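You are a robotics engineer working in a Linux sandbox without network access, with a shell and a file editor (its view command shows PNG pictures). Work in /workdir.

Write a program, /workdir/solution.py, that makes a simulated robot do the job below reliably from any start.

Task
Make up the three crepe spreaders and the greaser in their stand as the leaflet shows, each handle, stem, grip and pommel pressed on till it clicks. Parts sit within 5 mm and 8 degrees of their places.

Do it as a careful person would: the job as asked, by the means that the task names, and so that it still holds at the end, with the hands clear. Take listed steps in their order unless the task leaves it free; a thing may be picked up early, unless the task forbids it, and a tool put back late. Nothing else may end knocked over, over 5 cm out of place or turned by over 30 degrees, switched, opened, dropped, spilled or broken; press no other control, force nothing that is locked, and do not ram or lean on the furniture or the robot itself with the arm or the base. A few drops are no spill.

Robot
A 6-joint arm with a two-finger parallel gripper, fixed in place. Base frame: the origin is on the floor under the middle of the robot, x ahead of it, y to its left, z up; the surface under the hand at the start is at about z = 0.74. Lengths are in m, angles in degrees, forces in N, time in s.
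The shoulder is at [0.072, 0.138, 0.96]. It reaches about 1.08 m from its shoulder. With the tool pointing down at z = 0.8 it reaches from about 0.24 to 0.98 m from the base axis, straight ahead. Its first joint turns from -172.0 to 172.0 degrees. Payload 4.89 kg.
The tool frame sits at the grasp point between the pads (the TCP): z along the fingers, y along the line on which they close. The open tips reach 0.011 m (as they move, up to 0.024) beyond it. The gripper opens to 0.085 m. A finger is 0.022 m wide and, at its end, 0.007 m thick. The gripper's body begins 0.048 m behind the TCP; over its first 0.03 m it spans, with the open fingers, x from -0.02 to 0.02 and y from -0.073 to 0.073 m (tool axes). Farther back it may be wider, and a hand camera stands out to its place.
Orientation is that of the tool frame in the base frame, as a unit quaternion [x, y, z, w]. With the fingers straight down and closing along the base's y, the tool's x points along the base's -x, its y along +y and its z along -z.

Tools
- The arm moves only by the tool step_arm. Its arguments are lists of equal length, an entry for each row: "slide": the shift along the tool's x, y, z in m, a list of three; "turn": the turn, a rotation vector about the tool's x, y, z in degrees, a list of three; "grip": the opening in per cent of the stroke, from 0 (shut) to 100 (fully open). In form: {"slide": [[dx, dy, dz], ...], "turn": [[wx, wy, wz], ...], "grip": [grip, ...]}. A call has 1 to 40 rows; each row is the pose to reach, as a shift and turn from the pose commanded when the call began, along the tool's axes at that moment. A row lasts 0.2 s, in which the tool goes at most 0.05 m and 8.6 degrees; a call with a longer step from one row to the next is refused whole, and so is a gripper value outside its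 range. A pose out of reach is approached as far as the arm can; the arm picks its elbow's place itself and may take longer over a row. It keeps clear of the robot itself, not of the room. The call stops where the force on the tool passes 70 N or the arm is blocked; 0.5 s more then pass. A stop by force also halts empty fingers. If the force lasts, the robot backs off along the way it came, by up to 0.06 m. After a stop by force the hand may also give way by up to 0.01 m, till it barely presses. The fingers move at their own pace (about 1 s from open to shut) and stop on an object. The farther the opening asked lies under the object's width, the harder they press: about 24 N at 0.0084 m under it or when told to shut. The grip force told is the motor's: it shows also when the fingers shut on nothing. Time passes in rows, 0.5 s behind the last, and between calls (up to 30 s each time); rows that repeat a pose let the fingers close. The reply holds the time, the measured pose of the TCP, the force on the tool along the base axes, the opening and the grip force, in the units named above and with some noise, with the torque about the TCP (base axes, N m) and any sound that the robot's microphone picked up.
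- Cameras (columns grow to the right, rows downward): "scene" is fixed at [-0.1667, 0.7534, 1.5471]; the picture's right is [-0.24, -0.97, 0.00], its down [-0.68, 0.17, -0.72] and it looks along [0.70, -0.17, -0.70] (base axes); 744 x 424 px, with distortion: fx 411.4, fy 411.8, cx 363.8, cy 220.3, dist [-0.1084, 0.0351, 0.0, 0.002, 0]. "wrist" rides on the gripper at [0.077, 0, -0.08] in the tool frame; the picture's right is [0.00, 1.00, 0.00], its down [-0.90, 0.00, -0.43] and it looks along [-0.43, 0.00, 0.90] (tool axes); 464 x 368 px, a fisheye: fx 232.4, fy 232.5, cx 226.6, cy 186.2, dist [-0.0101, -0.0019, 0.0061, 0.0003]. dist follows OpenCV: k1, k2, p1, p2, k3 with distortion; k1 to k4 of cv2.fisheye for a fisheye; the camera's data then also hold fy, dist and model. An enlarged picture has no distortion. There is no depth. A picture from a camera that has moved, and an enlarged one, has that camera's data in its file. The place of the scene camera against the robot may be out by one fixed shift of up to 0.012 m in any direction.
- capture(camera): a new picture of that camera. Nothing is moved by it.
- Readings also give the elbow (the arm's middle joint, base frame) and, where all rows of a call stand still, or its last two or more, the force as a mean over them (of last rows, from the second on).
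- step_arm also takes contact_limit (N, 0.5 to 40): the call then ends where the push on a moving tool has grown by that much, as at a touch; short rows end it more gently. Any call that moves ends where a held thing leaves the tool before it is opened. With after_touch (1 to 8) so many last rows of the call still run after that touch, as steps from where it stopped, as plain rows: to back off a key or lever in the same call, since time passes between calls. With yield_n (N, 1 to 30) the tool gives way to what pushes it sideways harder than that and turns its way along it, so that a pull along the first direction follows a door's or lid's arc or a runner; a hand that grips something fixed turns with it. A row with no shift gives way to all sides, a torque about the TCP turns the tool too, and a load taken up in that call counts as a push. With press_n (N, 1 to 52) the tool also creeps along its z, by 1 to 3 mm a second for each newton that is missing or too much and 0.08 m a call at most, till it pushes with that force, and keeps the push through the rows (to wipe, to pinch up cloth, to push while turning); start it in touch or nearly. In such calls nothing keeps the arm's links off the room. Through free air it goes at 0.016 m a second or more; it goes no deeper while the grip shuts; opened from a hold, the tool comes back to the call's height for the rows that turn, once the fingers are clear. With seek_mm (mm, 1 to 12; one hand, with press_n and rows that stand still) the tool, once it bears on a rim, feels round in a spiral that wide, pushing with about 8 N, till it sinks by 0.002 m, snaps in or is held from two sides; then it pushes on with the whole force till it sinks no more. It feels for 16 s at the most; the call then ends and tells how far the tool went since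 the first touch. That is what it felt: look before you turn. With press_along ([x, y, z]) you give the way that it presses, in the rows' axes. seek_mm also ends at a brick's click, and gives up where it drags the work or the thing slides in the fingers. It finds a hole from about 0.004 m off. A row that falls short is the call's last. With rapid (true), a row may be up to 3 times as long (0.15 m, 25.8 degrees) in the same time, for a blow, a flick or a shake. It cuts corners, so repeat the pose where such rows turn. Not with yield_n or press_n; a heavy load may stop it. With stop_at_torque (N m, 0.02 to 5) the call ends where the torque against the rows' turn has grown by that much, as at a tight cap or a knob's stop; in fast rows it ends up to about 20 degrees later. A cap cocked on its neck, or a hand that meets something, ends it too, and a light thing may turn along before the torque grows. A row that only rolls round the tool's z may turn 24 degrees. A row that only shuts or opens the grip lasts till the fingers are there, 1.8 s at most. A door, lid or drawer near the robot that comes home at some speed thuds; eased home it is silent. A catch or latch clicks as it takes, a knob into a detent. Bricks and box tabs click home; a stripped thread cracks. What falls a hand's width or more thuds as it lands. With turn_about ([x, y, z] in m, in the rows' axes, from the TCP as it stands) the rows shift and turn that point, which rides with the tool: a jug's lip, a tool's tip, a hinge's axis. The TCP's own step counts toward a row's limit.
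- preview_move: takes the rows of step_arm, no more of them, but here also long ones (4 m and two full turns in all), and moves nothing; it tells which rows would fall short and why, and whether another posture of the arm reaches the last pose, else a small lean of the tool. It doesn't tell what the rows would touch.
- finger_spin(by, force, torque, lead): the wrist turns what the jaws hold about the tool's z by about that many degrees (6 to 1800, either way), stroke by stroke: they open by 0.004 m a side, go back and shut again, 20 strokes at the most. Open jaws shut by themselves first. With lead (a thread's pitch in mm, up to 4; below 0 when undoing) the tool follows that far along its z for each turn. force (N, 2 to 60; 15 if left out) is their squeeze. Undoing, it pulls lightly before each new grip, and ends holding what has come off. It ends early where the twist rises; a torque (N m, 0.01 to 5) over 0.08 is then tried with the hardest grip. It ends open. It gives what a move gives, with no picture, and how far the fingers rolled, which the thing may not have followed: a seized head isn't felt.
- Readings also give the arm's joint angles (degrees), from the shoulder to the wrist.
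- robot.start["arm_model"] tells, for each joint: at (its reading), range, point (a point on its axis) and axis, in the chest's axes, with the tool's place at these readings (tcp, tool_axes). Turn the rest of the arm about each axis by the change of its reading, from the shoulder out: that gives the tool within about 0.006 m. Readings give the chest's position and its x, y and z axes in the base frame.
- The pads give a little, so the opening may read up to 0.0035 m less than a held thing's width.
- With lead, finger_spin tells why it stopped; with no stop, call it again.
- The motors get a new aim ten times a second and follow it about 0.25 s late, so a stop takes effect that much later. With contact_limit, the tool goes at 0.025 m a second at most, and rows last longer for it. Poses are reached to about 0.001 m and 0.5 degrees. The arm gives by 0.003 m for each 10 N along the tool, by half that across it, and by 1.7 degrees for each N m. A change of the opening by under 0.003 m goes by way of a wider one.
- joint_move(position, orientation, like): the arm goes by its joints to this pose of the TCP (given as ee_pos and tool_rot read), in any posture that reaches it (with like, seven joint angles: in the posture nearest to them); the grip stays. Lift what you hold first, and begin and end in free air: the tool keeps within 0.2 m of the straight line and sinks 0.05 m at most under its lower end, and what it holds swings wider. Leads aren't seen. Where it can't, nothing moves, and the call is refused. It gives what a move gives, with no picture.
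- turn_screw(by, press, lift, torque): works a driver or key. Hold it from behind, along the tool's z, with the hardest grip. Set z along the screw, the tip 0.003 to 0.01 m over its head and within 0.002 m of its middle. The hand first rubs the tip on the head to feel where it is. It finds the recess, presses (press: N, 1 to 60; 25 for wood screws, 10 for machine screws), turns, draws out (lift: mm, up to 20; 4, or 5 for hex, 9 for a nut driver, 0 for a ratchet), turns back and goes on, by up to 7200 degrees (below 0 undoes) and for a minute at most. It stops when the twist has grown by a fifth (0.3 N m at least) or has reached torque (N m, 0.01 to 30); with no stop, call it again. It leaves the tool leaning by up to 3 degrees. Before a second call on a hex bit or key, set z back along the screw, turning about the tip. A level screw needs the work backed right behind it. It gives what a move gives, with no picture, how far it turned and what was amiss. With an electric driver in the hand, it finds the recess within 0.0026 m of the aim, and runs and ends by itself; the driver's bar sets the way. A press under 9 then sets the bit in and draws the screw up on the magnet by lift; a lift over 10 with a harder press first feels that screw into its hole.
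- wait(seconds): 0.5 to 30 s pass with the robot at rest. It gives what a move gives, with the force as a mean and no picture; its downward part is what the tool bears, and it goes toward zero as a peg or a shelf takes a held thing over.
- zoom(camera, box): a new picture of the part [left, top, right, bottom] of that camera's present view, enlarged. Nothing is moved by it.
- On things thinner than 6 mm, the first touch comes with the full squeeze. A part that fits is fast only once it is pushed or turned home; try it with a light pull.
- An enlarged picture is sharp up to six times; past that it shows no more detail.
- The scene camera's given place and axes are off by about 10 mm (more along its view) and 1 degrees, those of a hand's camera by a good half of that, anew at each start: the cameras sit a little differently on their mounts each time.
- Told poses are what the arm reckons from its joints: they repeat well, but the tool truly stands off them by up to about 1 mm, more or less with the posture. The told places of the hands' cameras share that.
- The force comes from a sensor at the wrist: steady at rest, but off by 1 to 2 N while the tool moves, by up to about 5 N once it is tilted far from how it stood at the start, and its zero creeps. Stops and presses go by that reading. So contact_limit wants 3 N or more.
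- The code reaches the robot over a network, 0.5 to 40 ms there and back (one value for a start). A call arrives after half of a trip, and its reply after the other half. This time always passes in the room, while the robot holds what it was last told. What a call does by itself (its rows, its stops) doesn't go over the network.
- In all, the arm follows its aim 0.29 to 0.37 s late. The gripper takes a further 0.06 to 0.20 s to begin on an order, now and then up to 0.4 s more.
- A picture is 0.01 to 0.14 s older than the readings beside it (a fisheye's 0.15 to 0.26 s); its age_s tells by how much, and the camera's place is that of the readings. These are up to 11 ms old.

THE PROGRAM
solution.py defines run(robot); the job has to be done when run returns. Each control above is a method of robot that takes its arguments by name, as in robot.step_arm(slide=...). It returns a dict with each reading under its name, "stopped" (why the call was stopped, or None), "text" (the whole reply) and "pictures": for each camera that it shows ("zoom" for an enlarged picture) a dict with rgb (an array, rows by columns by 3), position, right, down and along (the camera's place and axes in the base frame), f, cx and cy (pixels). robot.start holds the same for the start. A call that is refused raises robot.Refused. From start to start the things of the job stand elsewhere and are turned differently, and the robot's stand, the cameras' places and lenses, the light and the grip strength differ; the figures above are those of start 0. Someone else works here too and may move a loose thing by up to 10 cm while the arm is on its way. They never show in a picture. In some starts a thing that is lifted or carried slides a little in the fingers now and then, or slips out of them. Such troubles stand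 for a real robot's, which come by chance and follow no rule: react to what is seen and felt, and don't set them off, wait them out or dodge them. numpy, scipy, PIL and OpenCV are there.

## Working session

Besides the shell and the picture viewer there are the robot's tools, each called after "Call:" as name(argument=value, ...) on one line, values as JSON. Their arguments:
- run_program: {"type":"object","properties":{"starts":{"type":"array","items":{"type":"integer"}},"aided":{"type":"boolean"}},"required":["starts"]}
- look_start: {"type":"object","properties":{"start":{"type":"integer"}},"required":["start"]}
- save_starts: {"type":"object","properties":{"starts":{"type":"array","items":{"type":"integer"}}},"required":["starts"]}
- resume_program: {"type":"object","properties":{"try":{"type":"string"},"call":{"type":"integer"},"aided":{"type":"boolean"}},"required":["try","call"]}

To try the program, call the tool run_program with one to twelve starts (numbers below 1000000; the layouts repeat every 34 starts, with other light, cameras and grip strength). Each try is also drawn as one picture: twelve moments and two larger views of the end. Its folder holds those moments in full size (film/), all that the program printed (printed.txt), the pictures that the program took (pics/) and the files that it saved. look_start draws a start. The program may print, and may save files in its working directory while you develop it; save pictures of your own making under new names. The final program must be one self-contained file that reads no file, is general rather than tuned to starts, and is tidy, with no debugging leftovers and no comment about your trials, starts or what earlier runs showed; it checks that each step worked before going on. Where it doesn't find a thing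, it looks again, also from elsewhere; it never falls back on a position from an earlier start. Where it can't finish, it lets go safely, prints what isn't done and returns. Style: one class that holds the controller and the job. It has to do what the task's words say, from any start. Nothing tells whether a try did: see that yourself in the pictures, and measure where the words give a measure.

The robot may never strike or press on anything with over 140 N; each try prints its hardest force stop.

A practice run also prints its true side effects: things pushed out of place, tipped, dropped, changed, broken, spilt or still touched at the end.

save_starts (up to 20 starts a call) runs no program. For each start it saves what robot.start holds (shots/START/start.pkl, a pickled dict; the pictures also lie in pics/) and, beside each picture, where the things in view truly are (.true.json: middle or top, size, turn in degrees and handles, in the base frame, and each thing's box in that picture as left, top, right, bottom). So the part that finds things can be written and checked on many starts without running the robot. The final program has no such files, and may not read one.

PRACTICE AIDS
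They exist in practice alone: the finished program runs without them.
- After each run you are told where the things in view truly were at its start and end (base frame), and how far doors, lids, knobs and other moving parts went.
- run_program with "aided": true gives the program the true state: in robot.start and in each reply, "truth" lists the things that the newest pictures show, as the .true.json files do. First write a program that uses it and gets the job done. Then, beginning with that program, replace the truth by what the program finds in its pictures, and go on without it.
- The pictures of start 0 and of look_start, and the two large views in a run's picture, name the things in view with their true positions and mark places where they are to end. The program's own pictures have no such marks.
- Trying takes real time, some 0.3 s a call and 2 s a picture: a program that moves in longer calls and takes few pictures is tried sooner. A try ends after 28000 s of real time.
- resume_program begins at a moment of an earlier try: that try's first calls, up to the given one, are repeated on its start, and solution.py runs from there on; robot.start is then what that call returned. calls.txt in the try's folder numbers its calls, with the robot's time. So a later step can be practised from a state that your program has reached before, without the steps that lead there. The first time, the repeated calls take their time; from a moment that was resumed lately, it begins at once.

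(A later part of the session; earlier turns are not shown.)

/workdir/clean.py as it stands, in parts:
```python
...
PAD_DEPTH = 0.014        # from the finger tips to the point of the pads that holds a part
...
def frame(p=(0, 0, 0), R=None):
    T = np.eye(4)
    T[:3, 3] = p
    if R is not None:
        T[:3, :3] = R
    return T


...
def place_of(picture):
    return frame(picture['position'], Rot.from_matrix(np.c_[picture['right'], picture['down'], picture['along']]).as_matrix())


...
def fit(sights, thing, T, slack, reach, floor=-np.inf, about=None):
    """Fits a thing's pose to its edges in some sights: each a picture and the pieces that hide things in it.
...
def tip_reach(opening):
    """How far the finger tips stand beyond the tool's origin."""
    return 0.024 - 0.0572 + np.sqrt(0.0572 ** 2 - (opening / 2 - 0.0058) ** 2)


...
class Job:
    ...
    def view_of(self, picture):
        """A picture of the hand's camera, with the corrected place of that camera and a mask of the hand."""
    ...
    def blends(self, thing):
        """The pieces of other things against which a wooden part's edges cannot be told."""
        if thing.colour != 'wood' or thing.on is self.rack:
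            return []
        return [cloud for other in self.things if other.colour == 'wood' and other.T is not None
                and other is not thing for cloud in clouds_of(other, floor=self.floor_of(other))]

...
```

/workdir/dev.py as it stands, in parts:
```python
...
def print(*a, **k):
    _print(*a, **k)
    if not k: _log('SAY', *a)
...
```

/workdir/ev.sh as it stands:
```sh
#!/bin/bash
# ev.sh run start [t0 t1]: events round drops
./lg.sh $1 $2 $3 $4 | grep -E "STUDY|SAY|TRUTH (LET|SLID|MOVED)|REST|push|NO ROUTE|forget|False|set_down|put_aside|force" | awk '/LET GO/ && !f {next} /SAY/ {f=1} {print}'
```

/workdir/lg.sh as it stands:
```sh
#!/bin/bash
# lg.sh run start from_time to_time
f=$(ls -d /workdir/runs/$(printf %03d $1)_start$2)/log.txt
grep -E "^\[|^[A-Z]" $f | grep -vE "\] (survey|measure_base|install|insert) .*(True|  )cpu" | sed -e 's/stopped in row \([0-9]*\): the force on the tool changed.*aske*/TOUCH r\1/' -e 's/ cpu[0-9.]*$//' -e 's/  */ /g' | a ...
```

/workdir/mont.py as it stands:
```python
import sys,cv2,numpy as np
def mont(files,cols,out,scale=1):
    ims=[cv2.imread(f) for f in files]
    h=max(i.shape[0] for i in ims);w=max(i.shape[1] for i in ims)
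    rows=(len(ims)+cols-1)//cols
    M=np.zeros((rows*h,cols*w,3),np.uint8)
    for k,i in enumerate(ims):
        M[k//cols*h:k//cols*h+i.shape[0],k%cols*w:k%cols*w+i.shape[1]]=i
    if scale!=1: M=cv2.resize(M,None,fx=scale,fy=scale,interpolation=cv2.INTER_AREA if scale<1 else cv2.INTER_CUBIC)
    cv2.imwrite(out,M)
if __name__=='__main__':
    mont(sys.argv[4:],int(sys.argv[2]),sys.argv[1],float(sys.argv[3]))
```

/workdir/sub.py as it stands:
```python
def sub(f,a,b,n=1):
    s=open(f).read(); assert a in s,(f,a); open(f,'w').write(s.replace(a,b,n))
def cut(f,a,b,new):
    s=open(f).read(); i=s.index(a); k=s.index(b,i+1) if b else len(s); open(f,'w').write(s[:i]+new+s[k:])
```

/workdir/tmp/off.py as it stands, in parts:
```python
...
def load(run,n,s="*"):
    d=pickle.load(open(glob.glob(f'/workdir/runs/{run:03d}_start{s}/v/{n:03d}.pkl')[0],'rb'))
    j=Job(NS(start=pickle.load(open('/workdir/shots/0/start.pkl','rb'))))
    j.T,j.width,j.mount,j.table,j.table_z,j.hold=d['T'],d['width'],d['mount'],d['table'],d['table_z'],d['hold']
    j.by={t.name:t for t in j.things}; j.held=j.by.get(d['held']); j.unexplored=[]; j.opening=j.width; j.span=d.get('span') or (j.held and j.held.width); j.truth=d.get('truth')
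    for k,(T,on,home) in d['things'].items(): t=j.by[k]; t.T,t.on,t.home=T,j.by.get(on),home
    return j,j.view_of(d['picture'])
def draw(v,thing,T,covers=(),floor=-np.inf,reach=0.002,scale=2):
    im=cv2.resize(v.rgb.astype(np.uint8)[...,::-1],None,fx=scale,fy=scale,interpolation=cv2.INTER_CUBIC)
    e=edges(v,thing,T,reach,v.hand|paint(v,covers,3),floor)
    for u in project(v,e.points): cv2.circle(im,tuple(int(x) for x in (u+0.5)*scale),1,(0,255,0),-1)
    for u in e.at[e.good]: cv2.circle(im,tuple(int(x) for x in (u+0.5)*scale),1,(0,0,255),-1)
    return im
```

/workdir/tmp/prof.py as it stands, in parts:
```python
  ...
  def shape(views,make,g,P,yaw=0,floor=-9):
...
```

```bash
cd /workdir && python tmp/st.py -v 015_start44/v/study125 | cut -c1-220 | tail -4; ./lg.sh 15 48 | grep choose_move | tail -5 | cut -c1-200; grep "choose_move black" runs/015_start48/log.txt | cut -c90-220 | tail -4; python mont.py tmp/m.jpg 4 0.9 runs/015_start48/v/12[3-5].jpg runs/015_start48/v/118.jpg runs/015_start44/v/12[5-8].jpg
```

```text
      [602.9  623.76 837.07] [ 0.93  0.   -0.38] None [0.15 0.08 0.  ] ['0.27/44/0.38', '0.17/60/0.15', '0.00/28/0.00', '0.11/65/-0.15', '0.00/0/0.00', '0.00/0/0.00']
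      [601.88 624.59 837.59] [ 0.95 -0.   -0.31] None [0.12 0.11 0.  ] ['0.32/41/0.43', '0.15/62/0.14', '0.00/23/0.00', '0.00/57/-0.11', '0.00/0/0.00', '0.00/0/0.00']
      [586.59 436.65 809.88] [0. 0. 1.] felt puck [0.5  0.44 0.  ] ['0.50/56/0.28', '0.44/61/0.44', '0.76/49/0.56', '0.41/64/0.52', '0.48/54/0.52', '0.48/58/0.33']
      [586.59 436.65 809.88] [0. 0. 1.] felt puck [0.5  0.44 0.  ] ['0.50/56/0.28', '0.44/61/0.44', '0.76/49/0.56', '0.41/64/0.52', '0.48/54/0.52', '0.48/58/0.33']
[926s c482] choose_move black pommel cost 11.9 w0.033 pick [763.5 62.8 767.4] y177.6 l135.0 put [859.7 66.5 767.4] y117.7 l135.0 REST None [-0. 0. -1.
[961s c497] choose_move black pommel cost 11.9 w0.033 pick [859.7 66.5 767.4] y117.7 l135.0 put [763.5 62.8 767.4] y177.7 l135.0 REST None [-0. 0. -1.
[999s c514] choose_move black pommel cost 11.9 w0.033 pick [763.5 62.8 767.4] y177.7 l135.0 put [859.7 66.5 767.4] y117.7 l135.0 REST None [-0. 0. -1.
[1035s c529] choose_move black pommel cost 11.9 w0.033 pick [859.7 66.5 767.4] y117.7 l135.0 put [763.5 62.8 767.4] y177.7 l135.0 REST None [-0. 0. -1
[1070s c544] choose_move black pommel cost 11.9 w0.033 pick [763.5 62.8 767.4] y177.7 l135.0 put [859.7 66.5 767.4] y117.7 l135.0 REST None [-0. 0. -1
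5.0 put [763.5  62.8 767.4] y177.7 l135.0 REST None [-0.  0. -1.] cpu11.7
5.0 put [859.7  66.5 767.4] y117.7 l135.0 REST None [-0.  0. -1.] cpu12.2
35.0 put [763.5  62.8 767.4] y177.7 l135.0 REST None [-0.  0. -1.] cpu12.0
35.0 put [859.7  66.5 767.4] y117.7 l135.0 REST None [-0.  0. -1.] cpu12.5
```

View /workdir/tmp/m.jpg

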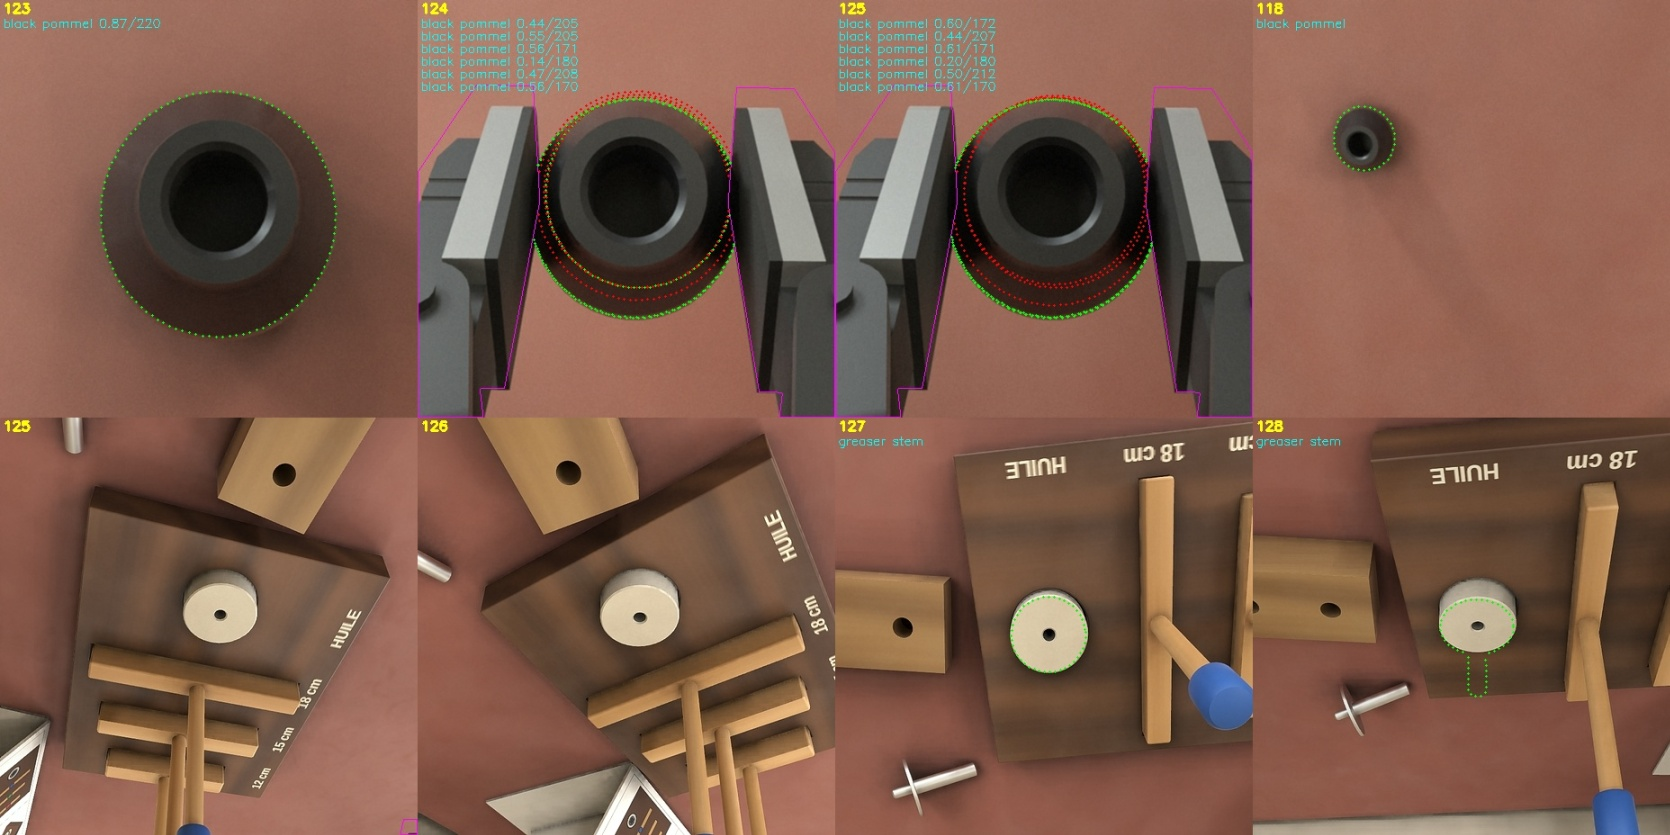

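```bash
cd /workdir && for s in 46 47; do ./ev.sh 15 $s | tail -8 | cut -c1-170; done; ./ev.sh 15 50 | cut -c1-150 | head -40; python mont.py tmp/m.jpg 4 0.9 runs/015_start46/v/08[3-6].jpg runs/015_start47/v/07[4-7].jpg
```

```text
[361s c202] STUDY v68 short handle none
[406s c218] STUDY v75 short handle [791.72 245.96 745.7 ] up [1. 0. 0.] on None err [-1.28 0.96 -1.3 ]
[406s c218] choose_move short handle cost 20.3 w0.013 pick [803.9 234.1 765.2] y-44.5 l180.0 put [685.8 95.4 765.2] y-171.3 l180.0 REST None [-1. 0. 0
[432s c225] forget short handle 
[432s c225] pick short handle False
[461s c235] STUDY v83 short handle [792.57 244.58 745.7 ] up [ 1. -0. -0.] on None err [-0.43 -0.42 -1.3 ]
[461s c235] SAY Traceback (most recent call last):
[461s c235] SAY real 682 cpu 39 views 87
[385s c215] TRUTH SLID short handle [-68.14 -23.67 51.63]
[387s c216] TRUTH LET GO short handle [523. 367. 800.] [ 13. 13. 124.]
[402s c224] push short handle False
[402s c224] forget short handle 
[402s c224] confirm short handle False
[439s c237] STUDY v73 short handle [522.83 368.54 801. ] up [ 1. -0. -0.] on None err [-0.17 1.54 1. ]
[439s c237] SAY Traceback (most recent call last):
[439s c237] SAY real 690 cpu 27 views 78
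[141s c84] TRUTH SLID medium bar [-1.86 0.65 20.2 ]
[141s c84] SAY The medium bar slipped out of the fingers.
[150s c85] TRUTH LET GO medium bar [636. 248. 774.] [ 18. 150. 40.]
[179s c97] STUDY v40 medium bar [635.29 246.75 774.92] up [0. 0. 1.] on stand err [-0.71 -1.25 0.92]
[218s c116] TRUTH LET GO short bar [682. 199. 774.] [ 18. 120. 40.]
[231s c125] SAY The long handle slipped out of the fingers.
[239s c126] TRUTH LET GO long handle [852. 267. 835.] [ 13. 13. 174.]
[256s c133] STUDY v55 long handle [851.17 267.17 835.97] up [ 0. -0. -1.] on None err [-0.83 0.17 0.97]
[256s c133] choose_move long handle cost 17.6 w0.013 pick [836.1 253.6 801. ] y-138.1 l135.0 put [391.5 518.1 765.6] y-122.6 l135.0 REST None [-1. 0. 
[293s c146] gauge_hold False hold [-101.17 1.93 -71.89] axis [40.67 -0.76 40.36]
[300s c150] TRUTH LET GO long handle [410. 546. 746.] [ 13. 13. 174.]
[300s c150] set_down True
[342s c170] press long handle False off [ 0.03 0.55 14.22]
[351s c178] press long handle False off [ 0.07 0.14 14.25]
[363s c189] press long handle False off [-0.48 -0.14 14.29]
[375s c200] press long handle False off [-0.22 0.27 13.89]
[387s c211] press long handle False off [-0.13 -0.18 14.16]
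[399s c222] press long handle False off [ 0.05 -0.34 13.75]
[412s c233] press long handle False off [ 0.07 0.38 15. ]
[424s c244] press long handle False off [ 0.02 -0.15 13.88]
[436s c255] press long handle False off [-0.18 -0.21 14.13]
[438s c256] insert long handle False
[451s c263] TRUTH SLID long handle [ 1.39 -0.53 -3.87]
[453s c264] TRUTH LET GO long handle [853. 270. 835.] [ 13. 13. 174.]
[453s c264] set_down rack True
[453s c264] put_aside 
[478s c279] press long handle False off [ 0.39 -0.11 14.34]
[490s c290] press long handle False off [ 1.32 0.6 13.99]
[501s c300] press long handle False off [ 0.3 -0.32 14.1 ]
[504s c302] TRUTH SLID long handle [ 0.84 2.74 41.92]
[504s c302] SAY The long handle slipped out of the fingers.
[513s c303] TRUTH LET GO long handle [546. 316. 859.] [ 13. 13. 174.]
[543s c315] STUDY v95 long handle [545.25 315.79 857.9 ] up [ 0. -0. -1.] on None err [-0.75 -0.21 -1.1 ]
[543s c315] choose_move long handle cost 15.5 w0.013 pick [525.2 312.7 798. ] y-171.2 l135.0 put [324.2 412.7 765.6] y-122.6 l135.0 REST None [-1. 0. 
[571s c324] gauge_hold False hold [-118.23 -0.31 -89.26] axis [40.64 0.08 40.4 ]
[590s c332] TRUTH LET GO long handle [359. 462. 747.] [ 13. 13. 174.]
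[590s c332] set_down True
[608s c341] TRUTH SLID long handle [ 63.2 16.65 108.34]
[608s c341] SAY The long handle slipped out of the fingers.
[617s c342] TRUTH LET GO long handle [378. 460. 747.] [ 13. 13. 174.]
```

View /workdir/tmp/m.jpg

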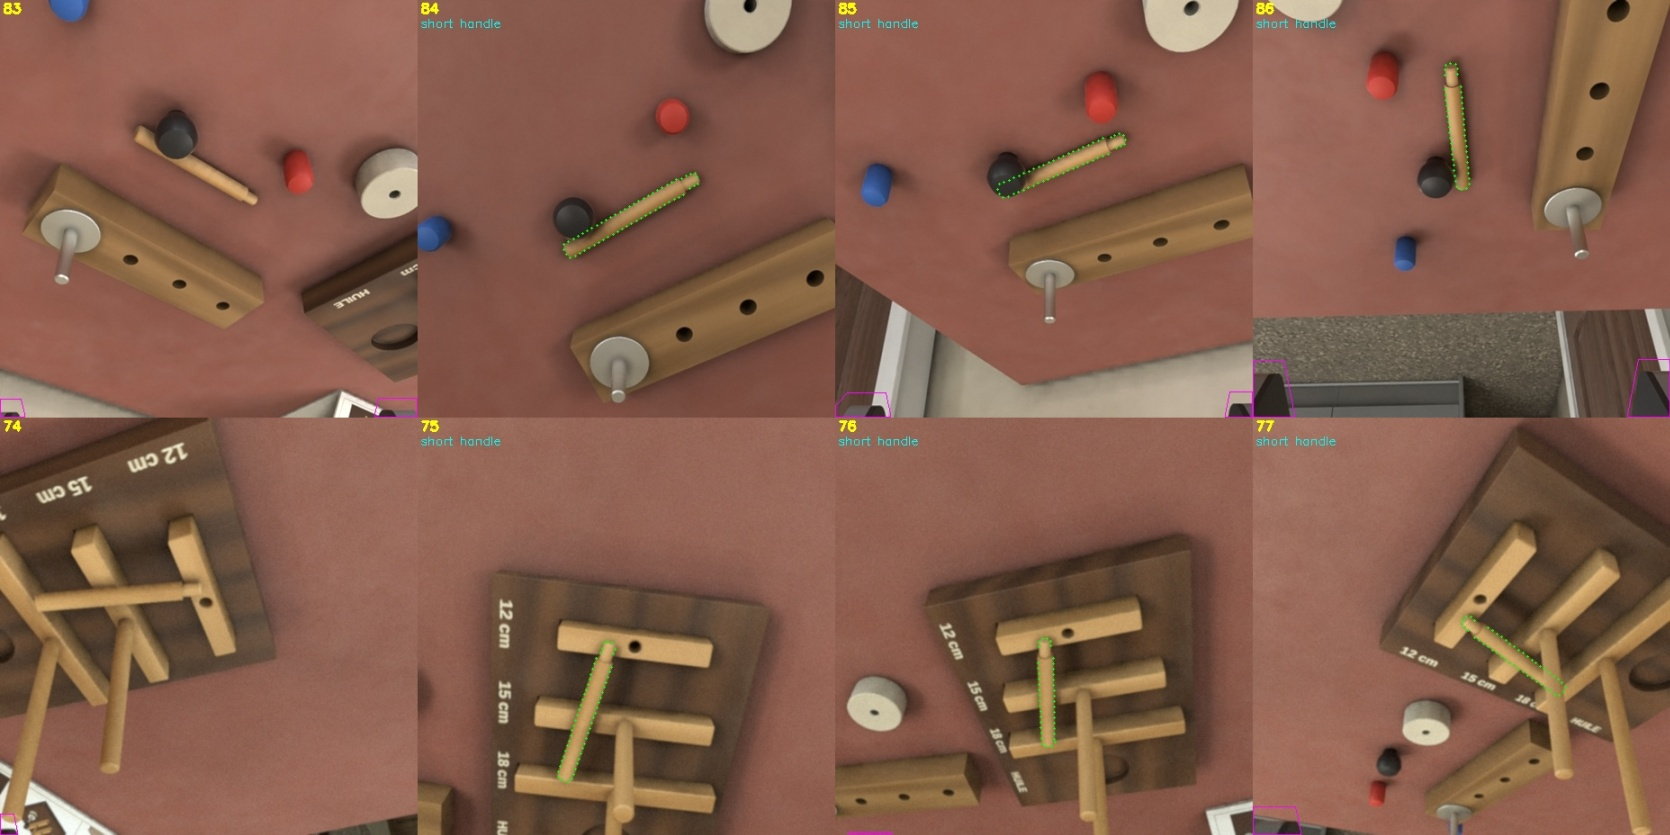

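```bash
cd /workdir && ./lg.sh 15 47 335 390 | cut -c1-140; python tmp/st.py -v 015_start50/v/study055 015_start50/v/study095 | cut -c1-200 | grep -vE "\[ *-?0\.[0-3][0-9]* " | head -30;  ./ev.sh 15 50 620 | cut -c1-150 | head -20
```

```text
[336s c182] [514.1 399.5 927. ] y-152.8 l179.4 F [-0.1, -1.1, 0.8] w 0.0126 TOUCH r11 snap
[336s c182] press medium handle True off [0.32 0.82 1.08]
[336s c182] insert medium handle True
[339s c184] TRUTH LET GO medium handle [511. 399. 854.] [ 13. 13. 149.]
[339s c184] survey 
[339s c184] confirm medium handle True
[339s c184] survey 
[339s c184] survey 
[339s c184] choose_move short handle cost 0.5 w0.013 pick [799. 221.7 870.4] y-178.7 l179.5 put [457.2 361.3 902.2] y-152.7 l180.0 
[343s c187] v67 fit short handle 0.80/183 [797.3 222.3 748.7] y-58.8 l1.1 d[0.04 0.51 0.19] a0.6 err[0.51 1.3 0.65]
[351s c191] pick short handle True
[351s c192] v68 fit short handle 0.84/82 [797.9 222.5 799.2] y-58.8 l1.0 d[-0.06 0.68 0.36] a0.2 err[-0.06 0.68 1.21]
[351s c192] v68 fit short handle 0.85/81 [799.3 222.6 800.2] y-58.8 l0.2 d[0.07 0.69 1.35] a1.3 err[0.08 0.7 2.19]
[351s c192] v68 fit short handle 0.84/70 [799.6 222.8 789.5] y-58.7 l0.5 d[ 0.06 0.69 -1.31] a1.6 err[ 0.06 0.7 -8.47]
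[351s c192] v68 fit short handle 0.59/61 [798.8 222.8 807. ] y-58.7 l0.2 d[-0.26 0.62 0.19] a1.2 err[-0.25 0.62 9.03]
[351s c192] v68 fit short handle 0.90/77 [802. 222.8 802.5] y-58.8 l2.7 d[0.14 0.71 3.57] a3.8 err[0.14 0.72 4.41]
[351s c192] v68 fit short handle 0.70/67 [798.9 222.9 786.3] y-58.7 l0.2 d[0.04 0.73 3.44] a1.0 err[ 0.05 0.73 -11.71]
[351s c192] v68 fit short handle 0.58/57 [799.3 222.8 815.1] y-58.7 l0.6 d[-0.3 0.59 0.28] a1.7 err[-0.3 0.59 17.13]
[351s c192] gauge_hold True hold [ 0.59 0.63 121.61] axis [ -0.04 0.07 -57.3 ]
[356s c194] v69 fit short handle 0.72/79 [476.3 372.5 815.2] y-33.0 l0.7 d[1.28 0.74 0.03] a1.0 err[0.76 1.07 1.23]
[356s c194] v69 fit short handle 0.76/79 [476. 372.3 816.8] y-33.0 l1.3 d[0.33 0.23 1.54] a1.6 err[-0.18 0.56 2.74]
[356s c194] v69 fit short handle 0.69/68 [477.9 373.5 810.2] y-33.0 l2.4 d[1.2 0.72 2.96] a2.8 err[ 0.69 1.05 -3.84]
[356s c194] v69 fit short handle 0.99/81 [474.5 371.2 822.1] y-33.0 l0.4 d[-0.26 0.23 -1.1 ] a0.8 err[-0.77 0.56 8.1 ]
[356s c194] gauge_hold True hold [ 0.94 0.36 114.84] axis [ 0.25 0.69 -57.3 ]
[356s c195] v70 fit short bar 1.00/131 [456.8 361.9 754.5] y124.8 l0.0 d[-0.37 0.55 0.27] a0.0 err[0.83 1.89 0.45]
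[356s c195] measure_base short handle True
[362s c200] TRUTH SLID short handle [-0.34 0.15 -4.61]
[366s c201] TRUTH SLID short handle [ 0.54 -0.29 -19.7 ]
[367s c202] press short handle False off [-0.41 -0.52 -6.17]
[370s c205] v71 fit short handle 0.44/82 [475. 371.9 814.9] y-32.5 l0.2 d[0.53 0.62 0.38] a0.1 err[ -1.09 0.77 -18.14]
[370s c205] v71 fit short handle 0.61/74 [482.4 376.4 818.7] y-32.5 l2.2 d[6.08 3.88 4.13] a2.1 err[ 4.46 4.03 -14.39]
[370s c205] v71 fit short handle 0.49/72 [478.3 374.1 808.4] y-32.5 l1.0 d[3.09 2.24 1.94] a1.0 err[ 1.47 2.39 -24.58]
[370s c205] v71 fit short handle 0.68/75 [481.9 376.2 825.6] y-32.6 l2.8 d[5.05 3.28 3.02] a2.8 err[ 3.43 3.43 -7.5 ]
[370s c205] v71 fit short handle 0.71/78 [482.7 376.7 823.3] y-32.5 l1.7 d[6.92 4.35 8.81] a1.6 err[ 5.3 4.5 -9.71]
[370s c205] v71 fit short handle 0.53/59 [485.4 377.6 801.4] y-32.6 l4.1 d[7.23 4.38 2.78] a4.0 err[ 5.61 4.53 -31.74]
[370s c205] v71 fit short handle 0.77/69 [480.2 375.1 830.5] y-32.6 l3.2 d[ 2.96 2.03 -0.04] a3.1 err[ 1.34 2.18 -2.56]
[370s c205] gauge_hold True hold [ -7.45 1.49 103.65] axis [ 2.93 0.26 -57.22]
[370s c206] v72 fit short bar 1.00/131 [457.3 362.3 754.7] y124.7 l0.0 d[0.48 0.45 0.25] a0.1 err[0.31 1.34 0.7 ]
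[370s c206] measure_base short handle True
[379s c212] [456.7 359.9 889.7] y-152.9 l177.2 F [-0.3, -0.8, 1.0] w 0.0129 TOUCH r11 
[381s c213] [457.1 360.5 889.6] y-152.4 l176.6 F [-0.3, -0.8, 1.4] w 0.0129 TOUCH r5 
[384s c214] TRUTH SLID short handle [ 1.03 -0.11 -8.62]
[384s c214] [457.1 360.3 883.9] y-152.6 l177.5 F [-0.1, -0.7, 2.5] w 0.0129 TOUCH r11 
[384s c214] press short handle True off [ 0.78 0.69 -0.69]
[384s c214] insert short handle True
[385s c215] TRUTH SLID short handle [-68.14 -23.67 51.63]
[387s c216] TRUTH LET GO short handle [523. 367. 800.] [ 13. 13. 124.]
[387s c216] survey 
15 50 55 4 long handle near 0.00 err [-0.83  0.17  0.97] up [ 0. -0. -1.] lean 180 on None true tilt 3 4.6s
      [851.17 267.17 835.97] [ 0. -0. -1.] None [0.69 0.95 0.  ] ['0.53/60/0.95', '0.00/7/0.94', '0.86/74/0.94', '0.73/15/0.98']
      [892.42 228.07 789.01] [ 0.85 -0.   -0.52] None [0.   0.26 0.  ] ['0.00/20/0.37', '0.00/0/0.00', '0.00/29/0.19', '0.00/0/0.00']
      [856.71 268.06 833.89] [-0. -0.  1.] rack [0.43 0.33 0.  ] ['0.00/94/0.06', '0.50/52/0.25', '0.84/97/0.70', '0.37/60/0.22']
      [892.42 228.07 787.66] [0.85 0.   0.52] None [0.   0.25 0.  ] ['0.00/17/0.40', '0.00/0/0.00', '0.00/29/0.16', '0.00/0/0.00']
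      [850.   266.36 835.57] [1. 0. 0.] None [0.   0.01 0.  ] ['0.00/41/0.09', '0.00/12/0.01', '0.00/94/-0.01', '0.00/11/-0.22']
      [850.   266.36 835.57] [ 1. -0. -0.] None [0.   0.02 0.  ] ['0.00/70/0.04', '0.00/9/0.00', '0.00/99/0.00', '0.00/0/0.00']
      [849.96 266.24 835.48] [ 1. -0. -0.] None [0.   0.01 0.  ] ['0.00/94/0.06', '0.00/35/-0.13', '0.00/62/0.04', '0.00/51/-0.00']
      [850.53 265.8  835.19] [1. 0. 0.] None [0.   0.02 0.  ] ['0.00/66/0.05', '0.00/101/-0.03', '0.00/52/0.14', '0.00/105/-0.00']
      [850.   266.36 835.57] [1. 0. 0.] None [0. 0. 0.] ['0.00/41/0.10', '0.00/12/-0.00', '0.00/95/-0.01', '0.00/13/-0.23']
      [850.   266.36 835.57] [ 1. -0. -0.] None [0.   0.02 0.  ] ['0.00/71/0.04', '0.00/8/0.00', '0.00/100/0.01', '0.00/0/0.00']
      [850.06 266.52 835.69] [ 1. -0.  0.] None [0.   0.01 0.  ] ['0.00/94/0.06', '0.00/37/-0.14', '0.00/67/0.03', '0.00/47/-0.00']
      [856.71 268.06 833.89] [-0. -0.  1.] rack [0.43 0.33 0.  ] ['0.00/94/0.06', '0.50/52/0.25', '0.84/97/0.70', '0.37/60/0.22']
      [856.71 268.06 833.89] [-0. -0.  1.] rack [0.43 0.33 0.  ] ['0.00/94/0.06', '0.50/52/0.25', '0.84/97/0.70', '0.37/60/0.22']
15 50 95 6 long handle near 0.00 err [-0.75 -0.21 -1.1 ] up [ 0. -0. -1.] lean 180 on None true tilt 180 7.4s
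      [545.22 315.76 852.89] [0. 0. 1.] None [0.88 0.92 0.  ] ['0.94/107/0.90', '0.89/107/0.94', '0.91/56/0.98', '0.87/92/0.97', '0.70/43/0.77', '0.90/71/0.88']
      [545.25 315.79 857.9 ] [ 0. -0. -1.] None [0.97 0.92 0.  ] ['0.97/117/0.90', '0.97/121/0.95', '1.00/60/0.99', '1.00/102/0.98', '1.00/57/0.82', '0.93/82/0.85']
[648s c354] STUDY v108 long handle [377.05 459.62 745.4 ] up [ 1. -0. 0.] on None err [-0.95 -0.38 -1.6 ]
[695s c374] TRUTH SLID long handle [-5.6 -0.5 -5.98]
[717s c390] TRUTH SLID medium handle [ 0.39 0.3 13.11]
[721s c392] press medium handle False off [ 0.59 0.15 19.35]
[722s c393] TRUTH MOVED medium bar [636. 248. 774.] [635. 247. 789.]
[724s c394] TRUTH MOVED medium bar [635. 247. 789.] [637. 243. 790.]
[724s c394] TRUTH SLID medium handle [-0.83 11.43 0.35]
[724s c395] gauge_hold False hold [ -1.74 -0.23 146.07] axis [ 0.8 0.18 -57.29]
[726s c399] TRUTH MOVED medium bar [637. 243. 790.] [636. 247. 786.]
[726s c399] TRUTH SLID medium handle [ 0.36 -10.59 1.65]
[727s c400] TRUTH MOVED medium bar [636. 247. 786.] [636. 248. 774.]
[729s c402] TRUTH SLID medium handle [-0.19 -0.12 -4. ]
[733s c404] TRUTH SLID medium handle [ 0.45 -0.66 -8.5 ]
[751s c414] push medium handle True
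[769s c426] TRUTH SLID short handle [ 496.08 -336.54 859.77]
[769s c426] SAY The short handle slipped out of the fingers.
[778s c427] TRUTH LET GO short handle [ 233. -215. 7.] [ 13. 13. 124.]
[809s c439] STUDY v131 short handle none
[877s c460] STUDY v141 short handle none
[933s c477] STUDY v149 short handle none
```

View /workdir/tmp/st0.jpg

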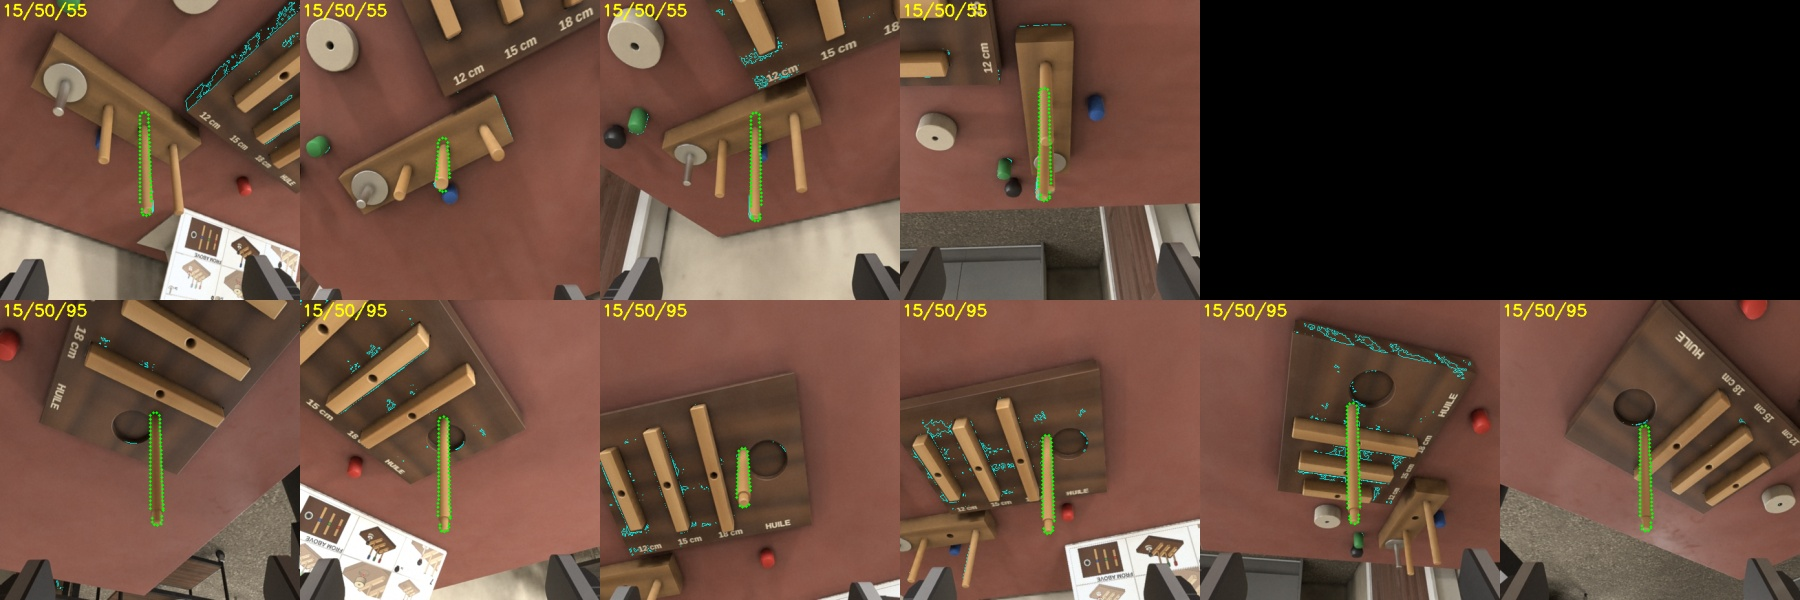

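```bash
cd /workdir && cat > tmp/g.py <<'E'
exec(open('/workdir/tmp/off.py').read())
ims=[]
for a in sys.argv[1:]:
    run,start,n=map(int,a.split('/'))
    j,v=load(run,n,start); part=j.held; T=j.T@j.hold
    pads=j.T@frame([0,0,tip_reach(j.span)-PAD_DEPTH])
    r=fit([(v,j.blends(part))],part,T,[0.002,0.0005,0.002,0.5,1,0.5],0.002,about=pads)
    print(a,r.share,r.count,v.rgb.shape,v.f)
    ims.append(draw(v,part,r.T,j.blends(part)))
h=max(i.shape[0] for i in ims)
cv2.imwrite('/workdir/tmp/m.jpg',np.hstack([np.pad(i,((0,h-i.shape[0]),(0,0),(0,0))) for i in ims]))
E
python tmp/g.py 15/47/68 15/47/69
```

```text
15/47/68 0.9857142857142858 70 (464, 464, 3) 607.7
15/47/69 0.9848484848484849 66 (464, 464, 3) 605.9
```

View /workdir/tmp/m.jpg

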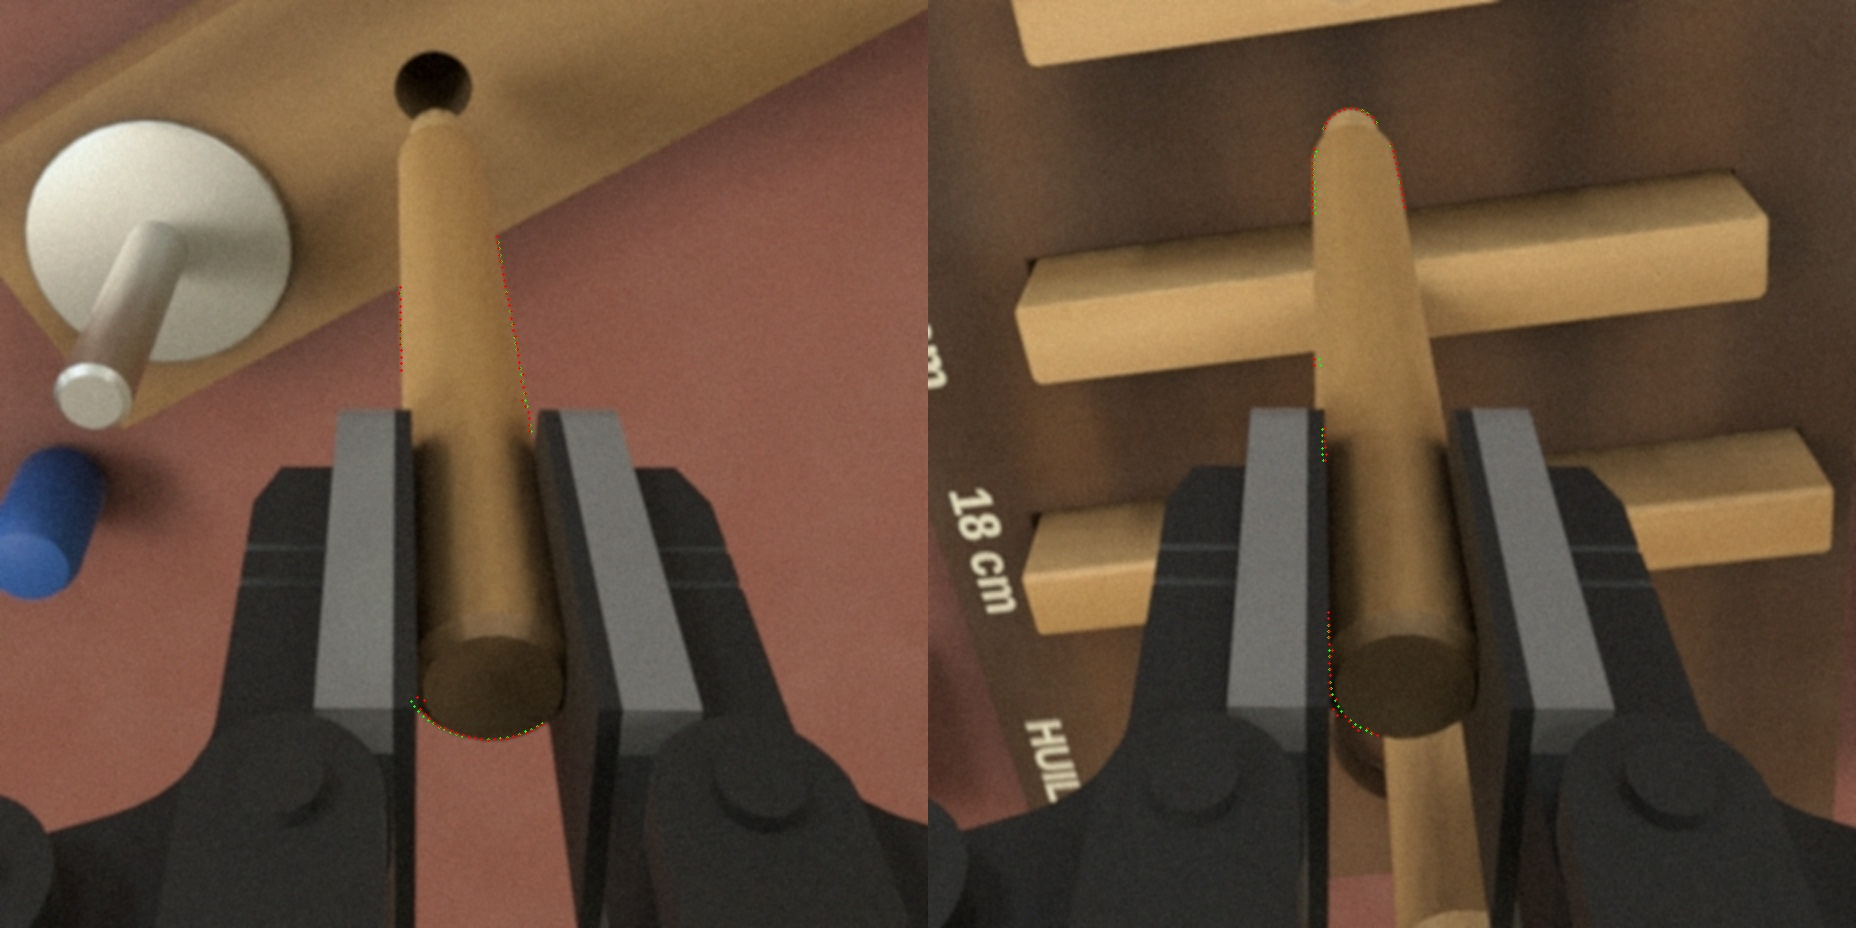

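```bash
cd /workdir && python - <<'E'
exec(open('sub.py').read())
sub('tmp/off.py',"    return j,j.view_of(d['picture'])","    j.lens=np.linalg.inv(d['T'])@place_of(d['picture'])\n    return j,j.view_of(d['picture'])")
E
python tmp/g.py 15/47/68 15/47/69; grep calibrate runs/015_start4*/log.txt | cut -c1-140
```

```text
15/47/68 0.8518518518518519 81 (464, 464, 3) 607.7
15/47/69 0.7215189873417721 79 (464, 464, 3) 605.9
runs/015_start43/log.txt:[53s c20] calibrate [  1.13   3.63 -12.72] [ 0.19 -0.45  0.29] stand [389.6 563.3 739.2] y-139.7 l0.0 cpu0.7
runs/015_start44/log.txt:[58s c22] calibrate [ 3.63  0.71 -2.54] [-0.08 -0.49  0.26] stand [513.  503.3 739. ] y-45.9 l0.0 cpu0.7
runs/015_start45/log.txt:[53s c20] calibrate [ 7.09  5.53 -7.16] [0.05 0.17 0.12] stand [542.8 437.2 738.7] y39.9 l0.0 cpu0.7
runs/015_start46/log.txt:[51s c20] calibrate [ 0.43  0.19 -9.3 ] [-0.22  0.18  0.13] stand [513.7 432.  739.2] y36.5 l0.0 cpu0.7
runs/015_start47/log.txt:[51s c20] calibrate [-5.73  1.3  10.25] [ 0.48 -1.52  0.38] stand [552.  420.4 740.1] y34.7 l0.0 cpu0.7
runs/015_start48/log.txt:[52s c20] calibrate [ 0.41  3.86 -6.78] [ 0.15 -0.54 -0.43] stand [551.1 494.8 740.3] y-44.7 l0.0 cpu0.7
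runs/015_start49/log.txt:[52s c20] calibrate [ 8.15  2.75 -3.43] [-0.17 -0.01  0.06] stand [550.7 581.7 740.8] y-58.6 l0.0 cpu0.7
```

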